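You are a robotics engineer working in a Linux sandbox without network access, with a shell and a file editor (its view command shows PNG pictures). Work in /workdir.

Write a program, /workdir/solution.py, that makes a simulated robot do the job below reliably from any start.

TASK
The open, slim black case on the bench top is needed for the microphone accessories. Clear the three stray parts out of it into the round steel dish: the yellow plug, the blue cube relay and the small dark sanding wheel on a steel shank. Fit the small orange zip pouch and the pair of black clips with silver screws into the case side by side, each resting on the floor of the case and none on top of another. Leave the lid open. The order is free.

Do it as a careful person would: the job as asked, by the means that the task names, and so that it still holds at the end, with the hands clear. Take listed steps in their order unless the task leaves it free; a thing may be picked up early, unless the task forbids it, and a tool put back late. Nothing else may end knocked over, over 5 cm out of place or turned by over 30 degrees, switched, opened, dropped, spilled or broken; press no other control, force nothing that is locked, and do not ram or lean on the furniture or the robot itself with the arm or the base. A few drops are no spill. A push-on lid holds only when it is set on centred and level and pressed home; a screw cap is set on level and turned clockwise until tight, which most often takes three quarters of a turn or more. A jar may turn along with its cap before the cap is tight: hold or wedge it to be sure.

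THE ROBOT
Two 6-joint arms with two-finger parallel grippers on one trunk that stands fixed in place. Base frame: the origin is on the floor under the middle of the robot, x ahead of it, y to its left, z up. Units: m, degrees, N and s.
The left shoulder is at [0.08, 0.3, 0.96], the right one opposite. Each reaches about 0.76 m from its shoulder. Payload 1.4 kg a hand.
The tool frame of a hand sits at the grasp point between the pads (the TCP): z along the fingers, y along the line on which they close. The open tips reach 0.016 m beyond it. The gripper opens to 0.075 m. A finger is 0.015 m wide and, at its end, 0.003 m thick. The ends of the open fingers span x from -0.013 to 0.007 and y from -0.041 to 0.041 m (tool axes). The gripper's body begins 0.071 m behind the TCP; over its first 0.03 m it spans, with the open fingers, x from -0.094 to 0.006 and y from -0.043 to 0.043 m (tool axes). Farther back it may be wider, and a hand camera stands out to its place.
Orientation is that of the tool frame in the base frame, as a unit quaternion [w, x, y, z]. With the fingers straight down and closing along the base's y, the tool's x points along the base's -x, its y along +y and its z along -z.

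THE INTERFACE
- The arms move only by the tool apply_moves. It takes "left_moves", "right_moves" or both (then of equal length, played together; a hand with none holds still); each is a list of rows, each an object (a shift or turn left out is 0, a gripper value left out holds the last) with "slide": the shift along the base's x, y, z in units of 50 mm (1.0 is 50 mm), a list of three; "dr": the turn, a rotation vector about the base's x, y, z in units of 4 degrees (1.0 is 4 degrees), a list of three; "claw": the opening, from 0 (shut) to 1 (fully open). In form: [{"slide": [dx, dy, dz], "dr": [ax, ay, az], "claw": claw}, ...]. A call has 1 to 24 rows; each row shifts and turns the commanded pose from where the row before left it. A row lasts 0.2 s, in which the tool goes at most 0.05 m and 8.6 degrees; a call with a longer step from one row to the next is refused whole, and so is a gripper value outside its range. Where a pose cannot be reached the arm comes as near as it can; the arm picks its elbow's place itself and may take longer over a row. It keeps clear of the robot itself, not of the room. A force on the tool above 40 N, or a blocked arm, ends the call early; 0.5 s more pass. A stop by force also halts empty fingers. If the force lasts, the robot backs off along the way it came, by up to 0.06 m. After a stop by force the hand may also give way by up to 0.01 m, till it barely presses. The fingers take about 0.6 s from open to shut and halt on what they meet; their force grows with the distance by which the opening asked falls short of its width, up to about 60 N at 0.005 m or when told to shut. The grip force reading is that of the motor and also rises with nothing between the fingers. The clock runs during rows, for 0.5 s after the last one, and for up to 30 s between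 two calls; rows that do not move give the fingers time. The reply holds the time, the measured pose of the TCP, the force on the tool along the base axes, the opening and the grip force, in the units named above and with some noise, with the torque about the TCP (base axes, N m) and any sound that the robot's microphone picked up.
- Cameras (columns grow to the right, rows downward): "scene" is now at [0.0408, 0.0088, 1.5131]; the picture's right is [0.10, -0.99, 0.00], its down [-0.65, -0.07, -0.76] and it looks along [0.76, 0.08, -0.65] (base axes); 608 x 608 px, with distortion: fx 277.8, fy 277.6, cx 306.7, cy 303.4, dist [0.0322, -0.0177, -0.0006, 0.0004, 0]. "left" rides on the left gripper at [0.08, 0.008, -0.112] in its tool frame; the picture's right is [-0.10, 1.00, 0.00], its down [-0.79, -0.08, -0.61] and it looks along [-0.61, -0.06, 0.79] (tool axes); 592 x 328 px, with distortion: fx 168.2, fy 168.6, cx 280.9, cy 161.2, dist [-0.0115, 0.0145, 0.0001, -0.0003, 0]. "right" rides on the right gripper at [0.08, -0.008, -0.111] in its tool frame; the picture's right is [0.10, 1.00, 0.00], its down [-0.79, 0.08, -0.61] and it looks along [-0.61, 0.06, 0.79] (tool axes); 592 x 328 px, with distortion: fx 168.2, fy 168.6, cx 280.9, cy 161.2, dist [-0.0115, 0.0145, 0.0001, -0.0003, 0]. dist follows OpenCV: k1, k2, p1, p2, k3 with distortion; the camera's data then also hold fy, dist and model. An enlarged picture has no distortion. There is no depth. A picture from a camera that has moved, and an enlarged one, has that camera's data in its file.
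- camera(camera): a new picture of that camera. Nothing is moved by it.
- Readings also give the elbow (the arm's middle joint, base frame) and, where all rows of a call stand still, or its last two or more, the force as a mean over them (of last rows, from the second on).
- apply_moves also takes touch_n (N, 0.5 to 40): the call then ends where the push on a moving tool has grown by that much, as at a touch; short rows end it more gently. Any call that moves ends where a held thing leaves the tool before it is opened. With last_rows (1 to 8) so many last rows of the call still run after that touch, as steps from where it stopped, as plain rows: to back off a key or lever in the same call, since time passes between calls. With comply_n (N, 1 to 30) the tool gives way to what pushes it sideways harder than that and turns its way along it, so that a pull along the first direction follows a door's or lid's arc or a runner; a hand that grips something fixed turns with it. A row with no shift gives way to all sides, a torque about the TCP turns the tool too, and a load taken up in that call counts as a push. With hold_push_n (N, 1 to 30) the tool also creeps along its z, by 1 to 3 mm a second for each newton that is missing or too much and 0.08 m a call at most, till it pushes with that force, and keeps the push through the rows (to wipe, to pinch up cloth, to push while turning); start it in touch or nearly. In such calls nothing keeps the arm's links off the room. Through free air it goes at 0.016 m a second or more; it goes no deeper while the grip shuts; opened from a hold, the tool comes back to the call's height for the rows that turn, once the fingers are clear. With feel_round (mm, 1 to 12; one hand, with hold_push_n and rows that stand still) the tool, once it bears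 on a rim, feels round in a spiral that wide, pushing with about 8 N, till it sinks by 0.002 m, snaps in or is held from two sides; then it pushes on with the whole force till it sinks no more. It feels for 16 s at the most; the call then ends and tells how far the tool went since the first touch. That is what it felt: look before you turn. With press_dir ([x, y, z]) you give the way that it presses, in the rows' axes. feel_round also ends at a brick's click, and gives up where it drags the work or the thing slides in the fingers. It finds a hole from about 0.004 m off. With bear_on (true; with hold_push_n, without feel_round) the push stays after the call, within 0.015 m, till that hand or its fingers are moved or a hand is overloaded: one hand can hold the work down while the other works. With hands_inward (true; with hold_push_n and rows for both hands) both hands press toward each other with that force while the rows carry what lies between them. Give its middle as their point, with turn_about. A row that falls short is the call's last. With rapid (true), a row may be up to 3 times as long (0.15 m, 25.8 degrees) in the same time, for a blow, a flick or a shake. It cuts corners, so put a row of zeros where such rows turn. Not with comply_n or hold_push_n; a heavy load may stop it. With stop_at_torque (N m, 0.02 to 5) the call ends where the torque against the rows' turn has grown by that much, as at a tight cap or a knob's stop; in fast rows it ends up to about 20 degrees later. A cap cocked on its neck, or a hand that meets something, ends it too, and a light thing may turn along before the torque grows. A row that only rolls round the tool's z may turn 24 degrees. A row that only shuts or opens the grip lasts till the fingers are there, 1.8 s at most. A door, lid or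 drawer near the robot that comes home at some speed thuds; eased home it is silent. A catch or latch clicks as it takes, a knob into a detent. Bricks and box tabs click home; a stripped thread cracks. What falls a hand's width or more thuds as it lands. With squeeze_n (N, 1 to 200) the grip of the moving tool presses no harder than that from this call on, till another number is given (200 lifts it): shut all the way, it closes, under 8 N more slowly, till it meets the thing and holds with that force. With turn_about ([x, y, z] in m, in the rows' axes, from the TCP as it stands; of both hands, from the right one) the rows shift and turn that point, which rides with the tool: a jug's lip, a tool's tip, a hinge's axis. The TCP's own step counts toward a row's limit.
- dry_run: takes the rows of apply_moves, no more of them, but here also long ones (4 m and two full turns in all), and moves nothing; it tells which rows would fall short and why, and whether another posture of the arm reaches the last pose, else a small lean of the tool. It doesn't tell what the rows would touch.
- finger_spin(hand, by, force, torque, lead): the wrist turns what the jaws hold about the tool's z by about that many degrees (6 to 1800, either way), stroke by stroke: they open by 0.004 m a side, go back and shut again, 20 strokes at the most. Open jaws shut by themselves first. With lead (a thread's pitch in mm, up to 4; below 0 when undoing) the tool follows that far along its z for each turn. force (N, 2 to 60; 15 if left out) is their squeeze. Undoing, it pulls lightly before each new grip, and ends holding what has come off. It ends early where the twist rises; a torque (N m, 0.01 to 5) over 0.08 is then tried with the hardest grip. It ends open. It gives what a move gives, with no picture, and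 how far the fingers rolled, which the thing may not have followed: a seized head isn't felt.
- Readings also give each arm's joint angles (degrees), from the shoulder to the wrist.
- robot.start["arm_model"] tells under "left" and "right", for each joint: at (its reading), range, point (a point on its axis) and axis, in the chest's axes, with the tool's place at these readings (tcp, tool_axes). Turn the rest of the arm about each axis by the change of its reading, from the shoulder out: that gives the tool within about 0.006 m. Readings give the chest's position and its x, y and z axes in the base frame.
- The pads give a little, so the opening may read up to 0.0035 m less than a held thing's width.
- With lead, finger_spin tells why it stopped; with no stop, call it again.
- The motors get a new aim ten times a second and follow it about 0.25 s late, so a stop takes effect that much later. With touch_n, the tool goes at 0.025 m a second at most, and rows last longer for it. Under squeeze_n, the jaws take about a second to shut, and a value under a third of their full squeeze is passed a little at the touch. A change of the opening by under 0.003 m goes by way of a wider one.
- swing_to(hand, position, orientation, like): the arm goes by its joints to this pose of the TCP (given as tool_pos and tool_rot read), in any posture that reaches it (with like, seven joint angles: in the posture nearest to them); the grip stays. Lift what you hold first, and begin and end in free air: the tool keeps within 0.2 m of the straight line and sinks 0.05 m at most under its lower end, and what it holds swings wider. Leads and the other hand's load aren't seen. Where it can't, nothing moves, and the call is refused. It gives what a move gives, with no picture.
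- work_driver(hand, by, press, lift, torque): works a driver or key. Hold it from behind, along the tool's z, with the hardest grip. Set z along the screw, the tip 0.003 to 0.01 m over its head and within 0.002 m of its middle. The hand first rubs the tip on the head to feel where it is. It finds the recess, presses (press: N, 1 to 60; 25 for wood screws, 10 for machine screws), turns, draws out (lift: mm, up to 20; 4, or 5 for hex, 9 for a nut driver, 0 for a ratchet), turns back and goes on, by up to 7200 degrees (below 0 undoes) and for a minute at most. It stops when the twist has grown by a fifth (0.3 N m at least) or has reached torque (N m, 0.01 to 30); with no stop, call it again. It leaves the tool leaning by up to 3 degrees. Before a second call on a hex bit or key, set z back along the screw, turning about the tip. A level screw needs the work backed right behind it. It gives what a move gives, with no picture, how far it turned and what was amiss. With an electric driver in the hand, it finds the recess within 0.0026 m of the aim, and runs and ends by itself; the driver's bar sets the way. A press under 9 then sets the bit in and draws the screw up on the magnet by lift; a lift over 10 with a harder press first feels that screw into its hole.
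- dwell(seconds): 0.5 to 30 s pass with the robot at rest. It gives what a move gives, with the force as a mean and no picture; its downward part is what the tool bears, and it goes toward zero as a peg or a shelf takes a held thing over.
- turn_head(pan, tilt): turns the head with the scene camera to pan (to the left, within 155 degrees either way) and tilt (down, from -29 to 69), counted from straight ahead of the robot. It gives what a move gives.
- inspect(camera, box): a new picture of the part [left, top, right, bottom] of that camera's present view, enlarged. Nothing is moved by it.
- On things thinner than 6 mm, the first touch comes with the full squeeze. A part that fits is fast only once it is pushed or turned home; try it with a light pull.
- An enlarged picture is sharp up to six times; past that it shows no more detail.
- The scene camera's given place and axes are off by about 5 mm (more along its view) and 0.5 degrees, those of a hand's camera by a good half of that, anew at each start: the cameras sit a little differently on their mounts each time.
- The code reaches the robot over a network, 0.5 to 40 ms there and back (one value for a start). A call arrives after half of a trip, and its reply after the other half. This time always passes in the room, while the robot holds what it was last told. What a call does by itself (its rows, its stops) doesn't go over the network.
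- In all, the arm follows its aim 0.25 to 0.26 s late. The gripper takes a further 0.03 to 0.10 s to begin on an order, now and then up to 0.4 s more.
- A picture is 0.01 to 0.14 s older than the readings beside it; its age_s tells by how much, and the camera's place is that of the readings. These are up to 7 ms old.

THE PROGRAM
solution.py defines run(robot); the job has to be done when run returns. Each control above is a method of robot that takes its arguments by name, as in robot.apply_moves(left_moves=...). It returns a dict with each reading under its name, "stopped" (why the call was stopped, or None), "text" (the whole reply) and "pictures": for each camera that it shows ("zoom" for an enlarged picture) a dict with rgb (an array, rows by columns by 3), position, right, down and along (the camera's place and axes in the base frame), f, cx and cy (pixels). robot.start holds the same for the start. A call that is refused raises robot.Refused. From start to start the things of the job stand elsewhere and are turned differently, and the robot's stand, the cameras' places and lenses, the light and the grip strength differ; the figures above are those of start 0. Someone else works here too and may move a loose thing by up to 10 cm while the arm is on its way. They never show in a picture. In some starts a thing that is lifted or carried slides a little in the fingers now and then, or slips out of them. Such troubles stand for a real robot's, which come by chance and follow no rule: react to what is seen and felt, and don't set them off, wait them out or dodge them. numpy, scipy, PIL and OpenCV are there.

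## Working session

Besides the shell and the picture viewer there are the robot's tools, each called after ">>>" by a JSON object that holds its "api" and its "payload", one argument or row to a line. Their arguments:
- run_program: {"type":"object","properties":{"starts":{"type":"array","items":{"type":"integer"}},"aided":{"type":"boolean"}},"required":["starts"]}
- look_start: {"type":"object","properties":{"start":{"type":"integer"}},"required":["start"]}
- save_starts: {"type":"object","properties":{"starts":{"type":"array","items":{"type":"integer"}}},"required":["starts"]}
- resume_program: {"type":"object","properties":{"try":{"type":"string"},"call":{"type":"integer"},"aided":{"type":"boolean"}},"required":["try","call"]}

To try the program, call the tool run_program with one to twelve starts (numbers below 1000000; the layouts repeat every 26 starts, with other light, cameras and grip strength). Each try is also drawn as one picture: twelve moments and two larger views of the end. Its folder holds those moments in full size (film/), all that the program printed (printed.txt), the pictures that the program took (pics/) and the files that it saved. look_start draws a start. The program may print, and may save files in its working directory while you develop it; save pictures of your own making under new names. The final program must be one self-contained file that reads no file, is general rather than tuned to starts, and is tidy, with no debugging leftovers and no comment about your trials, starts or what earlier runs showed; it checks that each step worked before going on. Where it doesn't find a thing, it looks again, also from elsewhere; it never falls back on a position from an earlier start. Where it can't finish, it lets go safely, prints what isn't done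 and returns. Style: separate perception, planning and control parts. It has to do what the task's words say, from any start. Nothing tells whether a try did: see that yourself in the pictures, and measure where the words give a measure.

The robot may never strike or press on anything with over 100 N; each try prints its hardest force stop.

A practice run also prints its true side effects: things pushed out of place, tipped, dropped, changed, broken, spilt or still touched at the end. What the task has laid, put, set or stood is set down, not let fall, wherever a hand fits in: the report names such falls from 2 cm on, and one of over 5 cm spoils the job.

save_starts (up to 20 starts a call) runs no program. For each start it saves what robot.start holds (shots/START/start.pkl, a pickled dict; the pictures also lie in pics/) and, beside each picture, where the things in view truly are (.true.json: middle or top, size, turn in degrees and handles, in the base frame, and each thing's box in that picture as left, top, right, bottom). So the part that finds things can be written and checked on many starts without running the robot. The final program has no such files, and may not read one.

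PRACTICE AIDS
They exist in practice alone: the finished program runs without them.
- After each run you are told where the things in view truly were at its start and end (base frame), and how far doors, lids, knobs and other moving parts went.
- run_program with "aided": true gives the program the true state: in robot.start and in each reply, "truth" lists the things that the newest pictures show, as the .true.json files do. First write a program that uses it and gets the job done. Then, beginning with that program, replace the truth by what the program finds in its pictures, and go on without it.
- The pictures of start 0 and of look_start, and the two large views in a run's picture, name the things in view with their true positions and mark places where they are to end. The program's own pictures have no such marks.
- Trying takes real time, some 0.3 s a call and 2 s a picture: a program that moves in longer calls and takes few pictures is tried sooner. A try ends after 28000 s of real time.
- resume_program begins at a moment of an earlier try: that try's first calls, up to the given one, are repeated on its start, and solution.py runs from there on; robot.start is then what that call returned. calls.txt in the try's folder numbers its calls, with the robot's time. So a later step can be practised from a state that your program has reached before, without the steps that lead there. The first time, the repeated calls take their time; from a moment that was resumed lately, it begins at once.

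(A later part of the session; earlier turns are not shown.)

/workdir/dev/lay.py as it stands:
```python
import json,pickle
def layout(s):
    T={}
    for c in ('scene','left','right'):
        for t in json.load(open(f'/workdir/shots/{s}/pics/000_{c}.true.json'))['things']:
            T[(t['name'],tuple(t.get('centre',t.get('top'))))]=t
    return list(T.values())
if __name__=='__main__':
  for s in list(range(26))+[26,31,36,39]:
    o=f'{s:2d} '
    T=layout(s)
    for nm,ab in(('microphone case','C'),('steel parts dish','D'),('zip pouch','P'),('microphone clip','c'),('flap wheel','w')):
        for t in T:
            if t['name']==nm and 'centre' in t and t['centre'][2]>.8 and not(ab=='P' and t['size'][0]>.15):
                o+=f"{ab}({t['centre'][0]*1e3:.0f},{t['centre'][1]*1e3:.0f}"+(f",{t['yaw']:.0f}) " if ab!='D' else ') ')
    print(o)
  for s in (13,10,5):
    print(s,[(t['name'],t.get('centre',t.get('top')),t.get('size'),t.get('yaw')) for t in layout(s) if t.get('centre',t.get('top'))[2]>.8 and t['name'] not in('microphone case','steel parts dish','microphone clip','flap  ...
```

>>> {"api": "run_program", "payload": {
  "starts": [3,22,12],
  "aided": true
}}

```text
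start 3: the program ran to its end; ended at 7 s after 5 calls; force stops 0; side effects: none; picture: runs/007_start3/film.png
truly, at the start (base frame, m): flap wheel middle [0.62, 0.171, 0.864], turned -93.0 degrees; steel parts dish middle [0.513, -0.004, 0.861], turned 177.0 degrees; relay middle [0.629, 0.239, 0.867], turned -93.0 degrees; power connector middle [0.632, 0.293, 0.861], turned -93.0 degrees; zip pouch middle [0.51, 0.34, 0.851], turned 159.0 degrees; microphone case top [0.654, 0.247, 0.854], turned -94.0 degrees; microphone clip middle [0.506, 0.164, 0.853], turned -59.0 degrees; microphone clip middle [0.511, 0.246, 0.853], turned -45.0 degrees; microphone case middle [0.654, 0.247, 0.855], turned -94.0 degrees; borescope case right catch middle [0.553, 0.538, 0.873], turned to -0.0 degrees (shut 0.0, open 85.0); tool case middle [0.589, -0.455, 0.655], turned -88.0 degrees; microphone case lid middle [0.744, 0.24, 0.929], turned to 99.8 degrees (shut 0.0, open 100.0); tool case middle [0.589, -0.455, 0.615], turned -89.0 degrees; tool case middle [0.589, -0.455, 0.575], turned -90.0 degrees; zip pouch middle [0.6, -0.255, 0.54], turned -90.0 degrees; parts box middle [0.59, -0.07, 0.615], turned -92.0 degrees
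truly, at the end (base frame, m): flap wheel middle [0.62, 0.171, 0.864], turned -93.0 degrees; steel parts dish middle [0.513, -0.004, 0.861], turned 177.0 degrees; relay middle [0.629, 0.239, 0.867], turned -93.0 degrees; power connector middle [0.632, 0.293, 0.861], turned -93.0 degrees; zip pouch middle [0.51, 0.34, 0.851], turned 159.0 degrees; microphone case top [0.654, 0.247, 0.854], turned -94.0 degrees; microphone clip middle [0.506, 0.164, 0.853], turned -59.0 degrees; microphone clip middle [0.511, 0.246, 0.853], turned -45.0 degrees; borescope case right catch middle [0.553, 0.538, 0.873], turned to -0.0 degrees (shut 0.0, open 85.0); borescope case left catch middle [0.553, 0.682, 0.873], turned to -0.0 degrees (shut 0.0, open 85.0); microphone case middle [0.654, 0.247, 0.855], turned -94.0 degrees; tool case middle [0.589, -0.455, 0.655], turned -88.0 degrees
truly, parts that move: borescope case right catch turns from 0 (shut) to 85 (open) degrees: -0 at the start, -0 to -0 on the way, -0 at the end; microphone case lid turns from 0 (shut) to 100 (open) degrees: 99.8 at the start, 99.8 to 99.8 on the way, 99.8 at the end; borescope case left catch turns from 0 (shut) to 85 (open) degrees: -0 at the start, -0 to -0 on the way, -0 at the end
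CRASH ^^^^^^^^
  File "solution.py", line 458, in sample
    return pick(image, self.project(points))
  File "solution.py", line 368, in pick
    return cv2.remap(np.asarray(image, np.float32), pixels.astype(np.float32), None,
           ~~~~~~~~~^^^^^^^^^^^^^^^^^^^^^^^^^^^^^^^^^^^^^^^^^^^^^^^^^^^^^^^^^^^^^^^^
                     cv2.INTER_LINEAR)
                     ^^^^^^^^^^^^^^^^^
cv2.error: OpenCV(4.12.0) /io/opencv/modules/imgproc/src/imgwarp.cpp:1713: error: (-215:Assertion failed) dst.cols < SHRT_MAX && dst.rows < SHRT_MAX && src.cols < SHRT_MAX && src.rows < SHRT_MAX in function 'remap'

start 22: the program ran to its end; ended at 7 s after 5 calls; force stops 0; side effects: none; picture: runs/007_start22/film.png
truly, at the start (base frame, m): flap wheel middle [0.64, 0.173, 0.865], turned -90.0 degrees; steel parts dish middle [0.539, -0.019, 0.861], turned 50.0 degrees; relay middle [0.64, 0.24, 0.867], turned -90.0 degrees; power connector middle [0.64, 0.295, 0.861], turned -90.0 degrees; zip pouch middle [0.526, 0.378, 0.851], turned 112.0 degrees; microphone case top [0.665, 0.25, 0.854], turned -91.0 degrees; microphone clip middle [0.545, 0.175, 0.853], turned -169.0 degrees; microphone clip middle [0.54, 0.266, 0.853], turned -34.0 degrees; microphone case middle [0.665, 0.25, 0.855], turned -91.0 degrees; borescope case right catch middle [0.553, 0.538, 0.873], turned to -0.0 degrees (shut 0.0, open 85.0); tool case middle [0.589, -0.455, 0.655], turned -88.0 degrees; microphone case lid middle [0.755, 0.248, 0.929], turned to 100.0 degrees (shut 0.0, open 100.0); tool case middle [0.589, -0.455, 0.615], turned -89.0 degrees; tool case middle [0.589, -0.455, 0.575], turned -90.0 degrees; zip pouch middle [0.6, -0.255, 0.54], turned -90.0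 degrees; parts box middle [0.59, -0.07, 0.615], turned -92.0 degrees
truly, at the end (base frame, m): flap wheel middle [0.64, 0.173, 0.865], turned -90.0 degrees; steel parts dish middle [0.539, -0.019, 0.861], turned 50.0 degrees; relay middle [0.64, 0.24, 0.867], turned -90.0 degrees; power connector middle [0.64, 0.295, 0.861], turned -90.0 degrees; zip pouch middle [0.526, 0.378, 0.851], turned 112.0 degrees; microphone case top [0.665, 0.25, 0.854], turned -91.0 degrees; microphone clip middle [0.545, 0.175, 0.853], turned -169.0 degrees; microphone clip middle [0.54, 0.266, 0.853], turned -34.0 degrees; borescope case right catch middle [0.553, 0.538, 0.873], turned to -0.0 degrees (shut 0.0, open 85.0); borescope case left catch middle [0.553, 0.682, 0.873], turned to -0.0 degrees (shut 0.0, open 85.0); tool case middle [0.589, -0.455, 0.655], turned -88.0 degrees; microphone case middle [0.665, 0.25, 0.855], turned -91.0 degrees
truly, parts that move: borescope case right catch turns from 0 (shut) to 85 (open) degrees: -0 at the start, -0 to -0 on the way, -0 at the end; microphone case lid turns from 0 (shut) to 100 (open) degrees: 100 at the start, 100 to 100 on the way, 100 at the end; borescope case left catch turns from 0 (shut) to 85 (open) degrees: -0 at the start, -0 to -0 on the way, -0 at the end
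CRASH ^^^^^^^^
  File "solution.py", line 458, in sample
    return pick(image, self.project(points))
  File "solution.py", line 368, in pick
    return cv2.remap(np.asarray(image, np.float32), pixels.astype(np.float32), None,
           ~~~~~~~~~^^^^^^^^^^^^^^^^^^^^^^^^^^^^^^^^^^^^^^^^^^^^^^^^^^^^^^^^^^^^^^^^
                     cv2.INTER_LINEAR)
                     ^^^^^^^^^^^^^^^^^
cv2.error: OpenCV(4.12.0) /io/opencv/modules/imgproc/src/imgwarp.cpp:1713: error: (-215:Assertion failed) dst.cols < SHRT_MAX && dst.rows < SHRT_MAX && src.cols < SHRT_MAX && src.rows < SHRT_MAX in function 'remap'

start 12: the program ran to its end; ended at 7 s after 5 calls; force stops 0; side effects: none; picture: runs/007_start12/film.png
truly, at the start (base frame, m): flap wheel middle [0.64, 0.173, 0.865], turned -90.0 degrees; steel parts dish middle [0.608, -0.101, 0.861], turned 11.0 degrees; relay middle [0.64, 0.24, 0.867], turned -90.0 degrees; power connector middle [0.64, 0.295, 0.861], turned -90.0 degrees; zip pouch middle [0.5, 0.362, 0.851], turned 93.0 degrees; microphone case top [0.665, 0.25, 0.854], turned -91.0 degrees; microphone clip middle [0.492, 0.157, 0.853], turned -12.0 degrees; microphone clip middle [0.468, 0.233, 0.853], turned -88.0 degrees; microphone case middle [0.665, 0.25, 0.855], turned -91.0 degrees; borescope case right catch middle [0.553, 0.538, 0.873], turned to -0.0 degrees (shut 0.0, open 85.0); tool case middle [0.589, -0.455, 0.655], turned -88.0 degrees; microphone case lid middle [0.755, 0.248, 0.929], turned to 100.0 degrees (shut 0.0, open 100.0); tool case middle [0.589, -0.455, 0.615], turned -89.0 degrees; tool case middle [0.589, -0.455, 0.575], turned -90.0 degrees; zip pouch middle [0.6, -0.255, 0.54], turned -90.0 degrees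; parts box middle [0.59, -0.07, 0.615], turned -92.0 degrees
truly, at the end (base frame, m): flap wheel middle [0.64, 0.173, 0.865], turned -90.0 degrees; steel parts dish middle [0.608, -0.101, 0.861], turned 11.0 degrees; relay middle [0.64, 0.24, 0.867], turned -90.0 degrees; power connector middle [0.64, 0.295, 0.861], turned -90.0 degrees; zip pouch middle [0.5, 0.362, 0.851], turned 93.0 degrees; microphone case top [0.665, 0.25, 0.854], turned -91.0 degrees; microphone clip middle [0.492, 0.157, 0.853], turned -12.0 degrees; microphone clip middle [0.468, 0.233, 0.853], turned -88.0 degrees; borescope case right catch middle [0.553, 0.538, 0.873], turned to -0.0 degrees (shut 0.0, open 85.0); borescope case left catch middle [0.553, 0.682, 0.873], turned to -0.0 degrees (shut 0.0, open 85.0); microphone case middle [0.665, 0.25, 0.855], turned -91.0 degrees; tool case middle [0.589, -0.455, 0.655], turned -88.0 degrees
truly, parts that move: borescope case right catch turns from 0 (shut) to 85 (open) degrees: -0 at the start, -0 to -0 on the way, -0 at the end; microphone case lid turns from 0 (shut) to 100 (open) degrees: 100 at the start, 100 to 100 on the way, 100 at the end; borescope case left catch turns from 0 (shut) to 85 (open) degrees: -0 at the start, -0 to -0 on the way, -0 at the end
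CRASH ^^^^^^^^
  File "solution.py", line 458, in sample
    return pick(image, self.project(points))
  File "solution.py", line 368, in pick
    return cv2.remap(np.asarray(image, np.float32), pixels.astype(np.float32), None,
           ~~~~~~~~~^^^^^^^^^^^^^^^^^^^^^^^^^^^^^^^^^^^^^^^^^^^^^^^^^^^^^^^^^^^^^^^^
                     cv2.INTER_LINEAR)
                     ^^^^^^^^^^^^^^^^^
cv2.error: OpenCV(4.12.0) /io/opencv/modules/imgproc/src/imgwarp.cpp:1713: error: (-215:Assertion failed) dst.cols < SHRT_MAX && dst.rows < SHRT_MAX && src.cols < SHRT_MAX && src.rows < SHRT_MAX in function 'remap'
```

```bash
cd /workdir && ls -la . src dev && wc -l src/*.py && cat build.py dev/hook.py dev/common.py
```

```text
.:
total 128
drwxr-xr-x  9 agent agent  4096 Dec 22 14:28 .
drwxr-xr-x 22 root  root   4096 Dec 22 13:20 ..
-rw-r--r--  1 agent agent   390 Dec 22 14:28 build.py
drwxr-xr-x  2 agent agent  4096 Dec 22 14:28 dev
-rw-r--r--  1 agent agent   636 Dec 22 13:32 mont.py
-rwxr-xr-x  1 agent agent   740 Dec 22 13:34 mt.py
drwxr-xr-x  2 agent agent  4096 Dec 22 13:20 pics
drwxr-xr-x 22 agent agent  4096 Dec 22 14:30 runs
drwxr-xr-x 42 agent agent  4096 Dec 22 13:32 shots
-rw-r--r--  1 agent agent 70713 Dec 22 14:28 solution.py
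drwxr-xr-x  2 agent agent  4096 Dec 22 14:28 src
drwxr-xr-x  3 agent agent  4096 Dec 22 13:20 start0
-rw-r--r--  1 agent agent   729 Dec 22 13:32 tab.py
drwxr-xr-x  2 agent agent  4096 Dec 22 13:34 v

dev:
total 424
drwxr-xr-x 2 agent agent   4096 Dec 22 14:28 .
drwxr-xr-x 9 agent agent   4096 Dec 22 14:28 ..
-rw-r--r-- 1 agent agent  70713 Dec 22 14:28 _all.py
-rw-r--r-- 1 agent agent   2756 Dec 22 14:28 common.py
-rw-r--r-- 1 agent agent    708 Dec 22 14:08 crop1.py
-rw-r--r-- 1 agent agent   1453 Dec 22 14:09 det1.py
-rw-r--r-- 1 agent agent   3083 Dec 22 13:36 ex2.py
-rw-r--r-- 1 agent agent   1866 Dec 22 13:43 ex3.py
-rw-r--r-- 1 agent agent   2037 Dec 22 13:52 ex4.py
-rw-r--r-- 1 agent agent   3665 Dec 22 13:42 feas.py
-rw-r--r-- 1 agent agent   2028 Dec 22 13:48 fitcam.py
-rw-r--r-- 1 agent agent   2785 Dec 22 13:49 fitshape.py
-rw-r--r-- 1 agent agent    879 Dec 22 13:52 fric.py
-rw-r--r-- 1 agent agent    722 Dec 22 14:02 fz.py
-rw-r--r-- 1 agent agent   1514 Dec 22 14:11 fz2.py
-rw-r--r-- 1 agent agent    537 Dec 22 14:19 fz3.py
-rw-r--r-- 1 agent agent   2399 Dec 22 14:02 gp1.py
-rw-r--r-- 1 agent agent   1210 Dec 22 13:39 grip.py
-rw-r--r-- 1 agent agent   1266 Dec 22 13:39 grip2.py
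-rw-r--r-- 1 agent agent   1835 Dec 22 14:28 hook.py
-rw-r--r-- 1 agent agent   1631 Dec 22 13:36 kin0.py
-rw-r--r-- 1 agent agent   1034 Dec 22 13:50 lay.py
-rw-r--r-- 1 agent agent 247851 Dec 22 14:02 loc.pkl
-rw-r--r-- 1 agent agent    795 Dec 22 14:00 loc1.py
-rw-r--r-- 1 agent agent    549 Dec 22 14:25 plan1.py
-rw-r--r-- 1 agent agent   1589 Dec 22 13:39 reg0.py
-rw-r--r-- 1 agent agent   3901 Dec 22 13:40 reg1.py
-rw-r--r-- 1 agent agent    433 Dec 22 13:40 shape0.py
-rw-r--r-- 1 agent agent   2066 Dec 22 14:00 truecam.pkl

src:
total 100
drwxr-xr-x 2 agent agent 4096 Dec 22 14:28 .
drwxr-xr-x 9 agent agent 4096 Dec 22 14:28 ..
-rw-r--r-- 1 agent agent 3564 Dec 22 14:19 10_base.py
-rw-r--r-- 1 agent agent 6760 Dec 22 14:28 20_shapes.py
-rw-r--r-- 1 agent agent 4726 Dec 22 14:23 25_arm.py
-rw-r--r-- 1 agent agent 8259 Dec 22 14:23 30_view.py
-rw-r--r-- 1 agent agent 6903 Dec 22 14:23 40_find.py
-rw-r--r-- 1 agent agent 5517 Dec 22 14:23 45_scene.py
-rw-r--r-- 1 agent agent 7406 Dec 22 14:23 50_locate.py
-rw-r--r-- 1 agent agent 5652 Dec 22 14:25 60_room.py
-rw-r--r-- 1 agent agent 8968 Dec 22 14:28 70_plan.py
-rw-r--r-- 1 agent agent 6170 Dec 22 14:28 80_control.py
-rw-r--r-- 1 agent agent 4953 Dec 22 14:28 90_job.py
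  102 src/10_base.py
  152 src/20_shapes.py
   89 src/25_arm.py
  182 src/30_view.py
  130 src/40_find.py
  120 src/45_scene.py
  158 src/50_locate.py
  116 src/60_room.py
  192 src/70_plan.py
  136 src/80_control.py
  122 src/90_job.py
 1499 total
import glob,sys
s=''.join(open(f).read() for f in sorted(glob.glob('/workdir/src/*.py')))
if 'final' in sys.argv: s=''.join(l for l in s.splitlines(True) if not l.rstrip().endswith('#dev'))
else: s+=open('/workdir/dev/hook.py').read()+''.join(open(f).read() for f in sys.argv[1:])
compile(s,'solution.py','exec');open('/workdir/solution.py','w').write(s);print(len(s.splitlines()),'lines')


# ---- development hooks
import pickle, time, traceback
LOG = []; LINES = []; T0 = [0.0]; TRUTH = [None]
np.set_printoptions(suppress=True, precision=1, linewidth=250)
def note(*a): LINES.append(f"[{sum(e[0] != 'keep' for e in LOG) - 1}] " + " ".join(str(x) for x in a).replace("array", "").replace("np.float64", "").replace("np.float32", ""))
def plain(x): return (x.kind.name, x.pose.copy(), x.support, x.score) if isinstance(x, Thing) else x
def keep(*a): LOG.append(("keep", [plain(x) for x in a], None))
def desc(t):
    f = lambda P: f"b{np.degrees(np.arcsin(P[2,1])):.0f} t{np.degrees(np.arccos(min(1,-P[2,2]))):.0f}"
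    return f"{t.thing.kind.name[-5:]}>{t.laid.support} {t.side[0]} {t.grip.stop.cost:.1f}+{t.release.cost:.1f} [{f(t.grip.stop.pose)} w{t.grip.hold.width*1e3:.0f}|{f(t.release.pose)}]"
def report(scene):
    keep("scene", *scene.everything)
    note("SCENE", *[f"{t.kind.name[-5:].strip()}:{t.support[0]}({t.position[0]*1e3:.0f},{t.position[1]*1e3:.0f},{heading(t.pose):.0f}{'' if t.pose[2,2] > .9 else 'U'}){t.score:.2f}" for t in scene.everything])
class Logged:
    def __init__(s, r): s._r = r; s.start = r.start; s.Refused = r.Refused; LOG.append(("start", {}, r.start))
    def __getattr__(s, n):
        def f(**k):
            r = getattr(s._r, n)(**k); LOG.append((n, k, r))
            for key in r:
                if "sound" in key or "hear" in key: note("   SOUND", key, r[key])
            return r
        return f
_run = run
def run(robot):
    LOG.clear(); LINES.clear(); t = time.process_time()
    try: _run(Logged(robot))
    except Exception: note(traceback.format_exc()); print("CRASH", traceback.format_exc()[-600:])
    finally:
        note("cpu", round(time.process_time() - t))
        open("notes.txt", "w").write("\n".join(LINES) + "\n"); pickle.dump(LOG, open("log.pkl", "wb"))
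import glob,pickle,sys,time,os
_src=''.join(open(f).read() for f in sorted(glob.glob('/workdir/src/*.py')))+open('/workdir/dev/hook.py').read()
open('/workdir/dev/_all.py','w').write(_src)
exec(compile(_src,'/workdir/dev/_all.py','exec'))
np.set_printoptions(suppress=True,linewidth=220,precision=2)
NAMES={'flap wheel':WHEEL,'steel parts dish':DISH,'relay':RELAY,'power connector':PLUG,'zip pouch':POUCH,'microphone case':CASE,'microphone clip':CLIP}
def truth_things(tr):
    o=[]
    for t in tr:
        k=NAMES.get(t['name'])
        if k is None or 'centre' not in t or t['centre'][2]<0.8 or (k is POUCH and t['size'][0]>0.15): continue
        p=np.array(t['centre'])-BENCH_ORIGIN
        if k in(CASE,DISH): p[2]=0
        o.append(Thing(k,make_pose(p,turn('z',t['yaw']))))
    return o
def load5(s):
    L=pickle.load(open(f'/workdir/runs/005_start{s}/log.pkl','rb'))
    Zs=[r for n,k,r in L if n=='inspect' and k['camera']=='scene']
    v=View(Zs[0]['pictures']['zoom']);v.join(View(Zs[1]['pictures']['zoom']))
    tr=L[0][2]['truth']
    return L,v,truth_things(tr)
S5=[3,5,10,11,12,13,15,20,21,22,24,25]
def show(v,things,scale=1,g=.55,box=None):
    x0,y0,x1,y1=box or (0,0,v.size[1],v.size[0])
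    M=np.array([[scale,0,-x0*scale],[0,scale,-y0*scale]],float)
    im=cv2.warpAffine((255*(v.rgb[...,::-1]/255.)**g).astype(np.uint8),M,(int((x1-x0)*scale),int((y1-y0)*scale)),flags=cv2.INTER_CUBIC)
    for t in things:
        for c in [s.corners for s in t.kind.solids]+t.kind.extras:
            h=cv2.convexHull(((v.project(carry(t.pose,c))-[x0,y0])*scale*16).astype(np.int32));cv2.polylines(im,[h],True,(0,255,0),1,cv2.LINE_AA,4)
    return im
def grid(ims,cols):
    h=max(i.shape[0] for i in ims);w=max(i.shape[1] for i in ims)
    ims=[np.pad(i,((0,h-i.shape[0]),(0,w-i.shape[1]),(0,0))) for i in ims];ims+=[ims[0]*0]*(-len(ims)%cols)
    return np.vstack([np.hstack(ims[i:i+cols]) for i in range(0,len(ims),cols)])
sys.path.insert(0,'/workdir/dev')
from lay import layout
class FakeClutter:
    def __init__(s,dy): s.dy=dy
    def distance(s,P):
        P=P*[1,1,0]-[0,s.dy,0]
        return np.minimum(np.minimum(box_distance(P,(.718,.56,0),(.132,.195,1)),box_distance(P,(.86,-.115,0),(.11,.135,1))),box_distance(P,(.565,.56,0),(.021,.1,1)))
def ideal(s):
    Lo=layout(s%26);T=truth_things(Lo);S=Scene()
    c=[t for t in T if t.kind is CASE][0];S.vessels=dict(case=c,dish=[t for t in T if t.kind is DISH][0])
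    S.things=[Thing(k,c.pose@make_pose((x,-.025,.014+z)),'case') for k,x,z in((RELAY,.01,.013),(WHEEL,.077,.011),(PLUG,-.045,.007))]+sorted([t for t in T if t.kind in(POUCH,CLIP)],key=lambda t:t.kind is CLIP)
    S.clutter=FakeClutter([t['centre'][1] for t in Lo if t['name']=='borescope case right catch'][0]-.488);return S
```

```bash
cd /workdir && cat src/10_base.py src/20_shapes.py src/25_arm.py src/30_view.py
```

```text
"""Clears three stray parts from a case into a dish and fits a pouch and two clips into it.

The parts of this file: geometry, the shapes of the things, perception, planning, control
and the job. All poses are 4 x 4 matrices in the bench frame, which is the base frame
raised to the bench top. Lengths are in metres.
"""
import itertools
from dataclasses import dataclass, field, replace
from functools import cached_property

import cv2
import numpy as np
from scipy.linalg import block_diag
from scipy.optimize import least_squares
from scipy.spatial import ConvexHull
from scipy.spatial.transform import Rotation

# ======================================================================================
# Geometry
# ======================================================================================

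BENCH_ORIGIN = np.array([0.0, 0.0, 0.84])  # nominal; the calibration measures the rest
UP = np.array([0.0, 0.0, 1.0])
FINGERS_DOWN = np.diag([-1.0, 1.0, -1.0])


def turn(axis, degrees):
    """Rotation matrices about the axis "x", "y" or "z"."""
    angle = np.radians(degrees)
    k = "xyz".index(axis)
    i, j = (k + 1) % 3, (k + 2) % 3
    out = np.zeros(np.shape(angle) + (3, 3))
    out[..., k, k] = 1.0
    out[..., i, i] = out[..., j, j] = np.cos(angle)
    out[..., j, i], out[..., i, j] = np.sin(angle), -np.sin(angle)
    return out


def make_pose(position=(0.0, 0.0, 0.0), rotation=np.eye(3)):
    batch = np.broadcast_shapes(np.shape(position)[:-1], np.shape(rotation)[:-2])
    out = np.zeros(batch + (4, 4))
    out[..., :3, :3], out[..., :3, 3], out[..., 3, 3] = rotation, position, 1.0
    return out


def inverse(pose):
    back = np.swapaxes(pose[..., :3, :3], -1, -2)
    return make_pose(-(back @ pose[..., :3, 3:])[..., 0], back)


def carry(pose, points):
    """Points (M, 3) given in each of the poses, in the outer frame."""
    return points @ np.swapaxes(pose[..., :3, :3], -1, -2) + pose[..., None, :3, 3]


def local(pose, points):
    """Points of the outer frame, in the frame of one pose."""
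    return (points - pose[:3, 3]) @ pose[:3, :3]


def shifted(pose, shift):
    return make_pose(pose[..., :3, 3] + shift, pose[..., :3, :3])


def nudged(pose, step):
    """The pose shifted by step[:3] and turned about its own origin by step[3:]."""
    step = np.asarray(step, float)
    spin = Rotation.from_rotvec(step[..., 3:]).as_matrix()
    return make_pose(pose[..., :3, 3] + step[..., :3], spin @ pose[..., :3, :3])


def step_between(start, end):
    spin = Rotation.from_matrix(end[:3, :3] @ start[:3, :3].T).as_rotvec()
    return np.concatenate([end[:3, 3] - start[:3, 3], spin])


def line_between(start, end, spacing=0.01):
    """Poses along the straight way from one pose to another, both included."""
    step = step_between(start, end)
    count = int(max(length(step[:3]), 0.15 * length(step[3:])) / spacing) + 2
    return nudged(start, np.linspace(0.0, 1.0, count)[:, None] * step)


def heading(pose):
    return np.degrees(np.arctan2(pose[..., 1, 0], pose[..., 0, 0]))


def length(vectors):
    return np.sqrt(np.einsum("...i,...i->...", vectors, vectors))


def combinations(*axes):
    return np.array(list(itertools.product(*axes)), float)


def box_distance(points, centre, half):
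    """Signed distance of points from a box that lies along the axes."""
    x, y, z = (np.abs(points[..., k] - centre[k]) - half[k] for k in range(3))
    outside = np.sqrt(np.maximum(x, 0) ** 2 + np.maximum(y, 0) ** 2 + np.maximum(z, 0) ** 2)
    return outside + np.minimum(np.maximum(np.maximum(x, y), z), 0)


# ======================================================================================
# The shapes of the things
# ======================================================================================

class Solid:
    """A convex piece of one material."""

    def __init__(self, material, corners):
        hull = ConvexHull(corners)
        self.material = material
        self.corners = np.asarray(corners, float)[hull.vertices]
        self.faces = np.unique(hull.equations.round(6), axis=0)

    def hit(self, eye, rays):
        """How far along each ray the solid begins; infinite where the ray misses it."""
        slope = rays @ self.faces[:, :3].T + 1e-12
        reach = -(self.faces[:, :3] @ eye + self.faces[:, 3]) / slope
        enter = np.where(slope < 0, reach, 0.0).max(axis=1)
        leave = np.where(slope > 0, reach, np.inf).min(axis=1)
        return np.where(enter < leave, enter, np.inf)


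def block(size, centre=(0, 0, 0), corner=0.0, top=None, bottom=None):
    """Corners of a box with rounded upright edges and rounded top and bottom edges."""
    half, points = np.array(size) / 2, []
    for side, radius in ((1, top), (-1, bottom)):
        radius = corner if radius is None else radius
        for sx, sy, around, over in combinations((-1, 1), (-1, 1), np.radians([0, 30, 60, 90]),
                                                 np.radians([0, 45, 90])):
            out = corner - radius * (1 - np.cos(over))
            points.append([sx * (half[0] - corner + out * np.cos(around)),
                           sy * (half[1] - corner + out * np.sin(around)),
                           side * (half[2] - radius * (1 - np.sin(over)))])
    return np.unique(np.round(points, 6), axis=0) + centre


def rod(axis, ends, radii, centre=(0, 0, 0), sides=16):
    """Corners of a round or many-sided rod along the axis 0, 1 or 2."""
    around = (np.arange(sides) + 0.5) * 2 * np.pi / sides
    rings = [np.stack([np.full(sides, end), r * np.cos(around), r * np.sin(around)], axis=1)
             for end, r in zip(ends, np.broadcast_to(radii, 2))]
    return np.roll(np.vstack(rings), axis, axis=1) + centre


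@dataclass(frozen=True)
class Hold:
    """A way to take a thing: at this point, across this axis, where it is this wide."""
    point: tuple
    across: tuple
    width: float
    play: float = 0.0     # so far to either side it may be taken as well
    cost: float = 0.0
    round: bool = False   # the fingers need not close along a level line


@dataclass(eq=False)
class Kind:
    name: str
    solids: list                                 # what the cameras are to find
    goal: str = ""                               # the support on which it has to end
    holds: list = field(default_factory=list)
    extras: list = field(default_factory=list)   # small pieces that only take up room
    upsets: list = field(default_factory=list)   # how it may lie other than upright
    symmetry: int = 360                          # it looks alike after this turn
    rounding: float = 0.002                      # the radius of its edges

    @cached_property
    def corners(self):
        return np.vstack([solid.corners for solid in self.solids] + self.extras)

    @cached_property
    def radius(self):
        return length(self.corners[:, :2]).max()

    @cached_property
    def boxes(self):
        """Centre, half size and edge radius of a box around each piece."""
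        pieces = [solid.corners for solid in self.solids] + self.extras
        halves = [np.ptp(piece, axis=0) / 2 for piece in pieces]
        return [(piece.min(axis=0) + half, half, min(self.rounding, half.min()))
                for piece, half in zip(pieces, halves)]

    @cached_property
    def skin(self):
        """A few points on the surface, to tell what the thing would run into."""
        points = []
        for centre, half, edge in self.boxes:
            along = np.linspace(-1, 1, int(half[0] / 0.012) + 2)
            points.append(centre + (half - 0.2 * edge) * combinations(along, (-1, 1), (-1, 1)))
        return np.vstack(points)

    def depth(self, rotation):
        """How far the lowest point lies under the origin at these rotations."""
        return -(rotation[..., 2, :] @ self.corners.T).min(axis=-1)


X, Y, Z = (1, 0, 0), (0, 1, 0), (0, 0, 1)
PLUG = Kind(
    "yellow plug", [Solid("yellow", block((0.036, 0.026, 0.014), corner=0.002))], "dish",
    [Hold((0, 0, 0.004), Y, 0.026, 0.005), Hold((0.004, 0, 0.003), X, 0.044, cost=1.0),
     Hold((0, 0, 0), Z, 0.014)],
    extras=[block((0.008, 0.018, 0.006), (0.022, 0, 0))], upsets=[turn("x", 90), turn("y", -90)])
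RELAY = Kind(
    "blue relay", [Solid("blue", block((0.028, 0.028, 0.026), corner=0.002))], "dish",
    [Hold((0, 0, 0), X, 0.028), Hold((0, 0, 0), Y, 0.028)],
    extras=[block((0.02, 0.018, 0.009), (0, 0, 0.0175))], symmetry=90)
WHEEL = Kind(
    "sanding wheel", [Solid("grit", rod(0, (-0.007, 0.037), 0.0107, sides=12)),
                      Solid("steel", rod(0, (-0.037, -0.007), 0.003, sides=8))], "dish",
    [Hold((0.013, 0, 0), Y, 0.022, 0.008, round=True)], rounding=0.009)
POUCH = Kind(
    "orange pouch", [Solid("orange", block((0.1, 0.04, 0.022), corner=0.009))], "case",
    [Hold((0, 0, 0), Y, 0.04, 0.012), Hold((0, 0, 0), Z, 0.022, 0.012)],
    upsets=[turn("x", 90)], symmetry=180, rounding=0.008)
CLIP = Kind(
    "black clip", [Solid("black", block((0.06, 0.026, 0.013), (0, 0, -0.0065), 0.005)),
                   Solid("black", block((0.022, 0.023, 0.016), (-0.017, 0, 0.005), 0.004)),
                   Solid("steel", rod(2, (0.0, 0.0095), 0.009, (0.015, 0, 0)))], "case",
    [Hold((-0.002, 0, -0.002), Y, 0.026, 0.01), Hold((-0.017, 0, 0), Z, 0.026)],
    upsets=[turn("x", 90), turn("x", -90), turn("x", 180)])

CASE_SIZE = np.array([0.27, 0.125, 0.03])
LID_SIZE = np.array([0.27, 0.125, 0.028])
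CASE_CORNER = 0.022
CASE_WALL = 0.009
CASE_FLOOR = 0.014
LID = make_pose((0, CASE_SIZE[1] / 2, CASE_SIZE[2]), turn("x", -100)) @ make_pose(
    (0, -CASE_SIZE[1] / 2, 0.015))
CASE = Kind("black case", [
    Solid("black", block(CASE_SIZE, (0, 0, CASE_SIZE[2] / 2), CASE_CORNER, 0.004, 0.007)),
    Solid("black", carry(LID, block(LID_SIZE, corner=CASE_CORNER, top=0.016, bottom=0.004)))])

DISH_RIM, DISH_FOOT, DISH_HEIGHT, DISH_FLOOR = 0.075, 0.062, 0.042, 0.016
DISH = Kind("steel dish", [
    Solid("sheet", rod(2, (DISH_HEIGHT - 0.001, DISH_HEIGHT), DISH_RIM, sides=40))], symmetry=1)

WANTED = {PLUG: 1, RELAY: 1, WHEEL: 1, POUCH: 1, CLIP: 2}
LEVEL = {"bench": 0.0, "case": CASE_FLOOR, "dish": DISH_FLOOR}


@dataclass(eq=False)
class Thing:
    kind: Kind
    pose: np.ndarray
    support: str = "bench"
    score: float = 0.0

    @property
    def position(self):
        return self.pose[:3, 3]


# ======================================================================================
# The shape of an arm
# ======================================================================================

FEET = {"left": np.array([0.06, 0.3, 0.12]), "right": np.array([0.06, -0.3, 0.12])}
LINKS = (0.02, 0.264, 0.2523, 0.074)
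WRIST_TO_TCP = np.array([0.044, 0.0, 0.1664])
JOINT_LOW = np.array([-80.0, 2.0, 26.0, -65.0, -80.0, -109.0])
JOINT_HIGH = np.array([80.0, 150.0, 140.0, 93.0, 80.0, 109.0])
LINK_RADIUS = 0.05
FULL_OPENING = 0.075
TIP = 0.016
FINGER_BACK = 0.007
FINGER = np.array([  # along the tool's z: the slanted edge's x and the thickness
    (0.016, -0.007, 0.003), (0.008, -0.013, 0.004), (0.0, -0.019, 0.0055),
    (-0.01, -0.028, 0.008), (-0.02, -0.038, 0.011), (-0.03, -0.048, 0.0145),
    (-0.045, -0.067, 0.02), (-0.06, -0.094, 0.025)])
FINGER_OUTLINE = np.array([  # a fingertip as the hand's camera sees it
    (7, 11, -20), (7, 7.2, -10), (7, 5.5, 0), (7, 2.6, 16), (7, 0, 16), (-4.2, 0, 16),
    (-17.8, 0, 0)]) / 1000


def arm_chain(side, joints):
    """The tool's pose, and a point on each joint's axis with that axis, at these angles."""
    swing, raise_, elbow, nod, wave, roll = np.moveaxis(joints, -1, 0)
    plane = turn("z", swing)
    points = [np.broadcast_to(FEET[side], plane.shape[:-1])]
    for size, slope in zip(LINKS, (0 * swing, raise_, raise_ - elbow, raise_ - elbow - nod)):
        link = plane @ turn("y", -slope)
        points.append(points[-1] + size * link[..., 0])
    tool = link @ turn("z", -wave) @ turn("y", 90) @ turn("z", roll)
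    axes = [plane[..., 2], -plane[..., 1], plane[..., 1], plane[..., 1], -link[..., 2],
            tool[..., 2]]
    return (make_pose(points[-1] + tool @ WRIST_TO_TCP, tool),
            np.stack(points + points[-1:], axis=-2), np.stack(axes, axis=-2))


def arm_joints(side, poses):
    """The joint angles for these tool poses; out of reach, the elbow comes out straight."""
    foot, upper, fore, neck = LINKS
    x, y, z = np.moveaxis(poses[..., :3, 3] - poses[..., :3, :3] @ WRIST_TO_TCP - FEET[side], -1, 0)
    swing = np.arctan2(y, x)
    tool = turn("z", -np.degrees(swing)) @ poses[..., :3, :3]
    slope = np.arctan2(tool[..., 0, 2], -tool[..., 2, 2]) - np.pi / 2
    out, up = np.hypot(x, y) - foot - neck * np.cos(slope), z - neck * np.sin(slope)
    elbow = np.arccos(np.clip((out**2 + up**2 - upper**2 - fore**2) / (2 * upper * fore), -1, 1))
    raise_ = np.arctan2(up, out) + np.arctan2(fore * np.sin(elbow), upper + fore * np.cos(elbow))
    wave = np.arcsin(np.clip(-tool[..., 1, 2], -1, 1))
    roll = np.arctan2(tool[..., 1, 0], tool[..., 1, 1])
    return np.degrees(np.stack([swing, raise_, elbow, raise_ - elbow - slope, wave, roll], axis=-1))


def finger_points(opening):
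    """Points on the outer faces of both fingers and on the edges of their pads."""
    points = []
    for z in (0.016, 0.009, 0.002, -0.006, -0.014, -0.022, -0.031, -0.04, -0.05, -0.06):
        slant, thickness = (np.interp(-z, -FINGER[:, 0], FINGER[:, k]) for k in (1, 2))
        across = np.linspace(slant, FINGER_BACK, int((FINGER_BACK - slant) / 0.022) + 2)
        points += [(x, thickness, z) for x in across]
        points += [(x, 0.0, z) for x in (slant, FINGER_BACK) if z > 0.01 or -0.035 < z < -0.02]
    points = np.array(points) + [0, opening / 2, 0]
    return np.vstack([points, points * [1, -1, 1]])


def hand_balls(opening):
    """Centres, in the tool's frame, and radii of balls that hold the hand and room around it."""
    fingers = finger_points(opening)
    parts = [(fingers, np.clip(-0.15 * fingers[:, 2] - 0.002, 0.0, 1.0)),
             (combinations(np.linspace(-0.09, 0.002, 5), (-0.04, 0, 0.04), (-0.075, -0.097)), 0.014),
             (combinations([-0.044], [0], (-0.11, -0.14, -0.17)), 0.04),
             (combinations((0.01, 0.035, 0.06), [0], [-0.122]), 0.02),
             (combinations([0.088], [0], [-0.122]), 0.034)]
    return (np.vstack([centres for centres, _ in parts]),
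            np.concatenate([np.broadcast_to(radii, len(centres)) for centres, radii in parts]))


def link_balls(side, joints):
    """Centres of balls that hold the forearm and the motors of the wrist."""
    _, points, axes = arm_chain(side, joints)
    elbow, neck, wrist, motor = (*np.moveaxis(points[..., 2:5, :], -2, 0), -axes[..., 4, :])
    return np.stack([neck + part * (elbow - neck) for part in (0.0, 0.25, 0.5, 0.75)]
                    + [wrist + 0.07 * motor, (neck + wrist) / 2 + 0.04 * motor], axis=-2)


def read_pose(reply, side):
    rotation = Rotation.from_quat(np.roll(reply[side + "_tool_rot"], -1)).as_matrix()
    return make_pose(np.array(reply[side + "_tool_pos"]) - BENCH_ORIGIN, rotation)


# ======================================================================================
# Perception: pictures
# ======================================================================================

def disk(radius):
    return cv2.getStructuringElement(cv2.MORPH_ELLIPSE, (2 * radius + 1, 2 * radius + 1))


def grown(mask, radius):
    """The mask widened by so many pixels, or narrowed if the radius is below zero."""
    change = cv2.dilate if radius >= 0 else cv2.erode
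    return change(mask.astype(np.uint8), disk(abs(radius))) > 0


def blurred(image, sigma):
    return cv2.GaussianBlur(image.astype(np.float32), (0, 0), sigma)


def masked_blur(image, mask, sigma):
    return blurred(image * mask, sigma) / (blurred(mask, sigma) + 1e-4)


def pick(image, pixels):
    """The image's values at these pixels (rows, columns, 2); 0 outside it."""
    return cv2.remap(np.asarray(image, np.float32), pixels.astype(np.float32), None,
                     cv2.INTER_LINEAR)


def ramp(value, no, yes):
    """0 at `no`, 1 at `yes`, even in between."""
    return np.clip((value - no) / (yes - no), 0.0, 1.0)


class View:
    """A picture with its camera's lens and pose."""

    def __init__(self, picture):
        axes = np.array([picture["right"], picture["down"], picture["along"]]).T
        self.rgb = np.asarray(picture["rgb"])
        self.pose = make_pose(np.array(picture["position"]) - BENCH_ORIGIN,
                              Rotation.from_matrix(axes).as_matrix())
        self.focal = np.array([picture["f"], picture.get("fy", picture["f"])])
        self.centre = np.array([picture["cx"], picture["cy"]])
        self.distortion = np.array(picture.get("dist", np.zeros(5)), float)
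        self.softened = {}

    def join(self, other):
        """Widens this enlarged picture to the right by an overlapping one."""
        scale = self.focal[0] / other.focal[0]
        corner = self.centre - scale * other.centre
        height, width = self.size
        size = (int(corner[0] + scale * other.size[1]) - 1, height)
        whole = cv2.warpAffine(other.rgb, np.column_stack([scale * np.eye(2), corner]), size,
                               flags=cv2.INTER_CUBIC, borderMode=cv2.BORDER_REPLICATE)
        seam = min(int((corner[0] + width) / 2), width)
        whole[:, :seam] = self.rgb[:, :seam]
        self.rgb = whole

    @property
    def size(self):
        return self.rgb.shape[:2]

    @property
    def eye(self):
        return self.pose[:3, 3]

    def project(self, points, pose=None):
        seen = local(self.pose if pose is None else pose, points)
        depth = np.maximum(seen[..., 2], 0.005)
        x, y = seen[..., 0] / depth, seen[..., 1] / depth
        if self.distortion.any():
            k1, k2, p1, p2 = self.distortion[:4]
            x, y = np.clip(x, -20, 20), np.clip(y, -20, 20)
            r = np.minimum(x * x + y * y, 5.0)
            gain = 1 + r * (k1 + r * k2) + 2 * (p1 * y + p2 * x)
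            x, y = x * gain + p2 * r, y * gain + p1 * r
        (fx, fy), (cx, cy) = self.focal, self.centre
        return np.stack([x * fx + cx, y * fy + cy], axis=-1)

    def lens_rays(self, pixels):
        """The rays of these pixels in the camera's frame, with a depth of one."""
        matrix = np.array([[self.focal[0], 0, self.centre[0]],
                           [0, self.focal[1], self.centre[1]], [0, 0, 1]])
        flat = cv2.undistortPoints(np.array(pixels, float).reshape(-1, 1, 2), matrix,
                                   self.distortion).reshape(np.shape(pixels))
        return np.concatenate([flat, np.ones_like(flat[..., :1])], axis=-1)

    @cached_property
    def all_rays(self):
        height, width = self.size
        return self.lens_rays(np.dstack(np.meshgrid(np.arange(width), np.arange(height))))

    def on_level(self, lens_rays, level=0.0, pose=None):
        """Where these rays meet the level plane at that height."""
        pose = self.pose if pose is None else pose
        rays = lens_rays @ pose[:3, :3].T
        return pose[:3, 3] + rays * (level - pose[2, 3]) / np.minimum(rays[..., 2:], -1e-3)

    def cover(self, *corner_sets):
        """The pixels that these convex pieces cover."""
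        mask = np.zeros(self.size, np.uint8)
        for corners in corner_sets:
            ahead = corners[local(self.pose, corners)[:, 2] > 0.01]
            if len(ahead) > 2:
                outline = cv2.convexHull(self.project(ahead).round().astype(np.int32))
                cv2.fillConvexPoly(mask, outline, 1)
        return mask > 0

    def cover_of(self, *things):
        return self.cover(*[carry(t.pose, t.kind.corners) for t in things if t.kind is not CASE],
                          *[carry(t.pose, solid.corners) for t in things if t.kind is CASE
                            for solid in CASE.solids])

    def sample(self, image, points):
        return pick(image, self.project(points))

    @cached_property
    def colour(self):
        """Logarithms of red over green, of green over blue and of the brightness."""
        red, green, blue = np.moveaxis(np.log(blurred(self.rgb, 0.8) + 10.0), -1, 0)
        return red - green, green - blue, (red + green) / 2

    @cached_property
    def edges(self):
        """Sharp edges as vectors of twice their angle, of a length that saturates at one."""
        image = np.sqrt(self.rgb + np.float32(4.0))
        (dx, dy), (wide_x, wide_y) = (
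            [cv2.Sobel(blurred(image, sigma), cv2.CV_32F, *order, scale=0.125)
             for order in ((1, 0), (0, 1))] for sigma in (0.8, 3.0))
        a, b = (dx * dx - dy * dy).mean(axis=2), (2 * dx * dy).mean(axis=2)
        power = np.hypot(a, b) + 1e-9
        softness = np.clip((dx * wide_x + dy * wide_y).mean(axis=2) / power, 0.0, 1.0)
        strength = power * (1 - softness) ** 2
        return np.dstack([a, b]) * (strength**0.7 / (strength**0.7 + 0.04) / power)[..., None]

    def soft_edges(self, sigma):
        """The edges, widened by about so many pixels."""
        sigma = 1.4 ** round(np.log(max(sigma, 0.7)) / np.log(1.4))
        if sigma not in self.softened:
            self.softened[sigma] = blurred(self.edges, sigma)
        return self.softened[sigma]

    def edge_fit(self, pixels, facing, sigma):
        """How well edges run through these pixels (rows, N, 2) in the N given directions."""
        seen = pick(self.soft_edges(sigma), pixels)
        return seen[..., 0] * facing[:, 0] + seen[..., 1] * facing[:, 1]

    @cached_property
    def bench_colour(self):
        red, yellow, light = self.colour
        brown = (red > 0.2) & (red < 0.7) & (yellow > 0.1) & (yellow < red + 0.2) & (light > 3.7)
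        if brown.sum() < 500:
            return np.array([0.35, 0.38, np.percentile(light, 90)])
        return np.array([np.median(channel[brown]) for channel in self.colour])

    @cached_property
    def materials(self):
        """For each material, how much each pixel looks like it (0 to 1)."""
        red, yellow, light = self.colour
        redder, yellower, lighter = (a - b for a, b in zip(self.colour, self.bench_colour))
        grey = ramp(red, 0.26, 0.14) * ramp(red, -0.6, -0.4)
        plain = grey * ramp(yellow, 0.4, 0.25)
        return {
            "bench": (ramp(np.abs(redder), 0.22, 0.12) * ramp(np.abs(yellower), 0.32, 0.2)
                      * ramp(yellower - redder, 0.24, 0.16) * ramp(lighter, -2.0, -1.6)),
            "case": plain * ramp(lighter, -0.4, -0.9),
            "dish": np.ones_like(light),
            "yellow": ramp(yellow - red, 0.6, 0.9),
            "blue": ramp(red + yellow, -0.7, -1.1) * ramp(lighter - yellow, -0.7, -0.3),
            "orange": (ramp(redder + yellower, 0.12, 0.32) * ramp(red, 0.22, 0.34)
                       * ramp(yellow, 0.3, 0.45) * ramp(lighter, -0.9, -0.5)),
            "black": plain * ramp(lighter, -0.1, -0.55),
            "grit": plain * ramp(lighter, 0.3, -0.05) * ramp(lighter, -1.9, -1.3),
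            "steel": plain * ramp(lighter, -1.1, -0.5),
            "sheet": 0.6 + 0.4 * grey * ramp(lighter, -1.3, -0.9)}

    @cached_property
    def bare_bench(self):
        """Where the picture shows the bench top, its dark specks included."""
        return grown(grown(grown(self.materials["bench"] > 0.5, -1), 6), -8)
```

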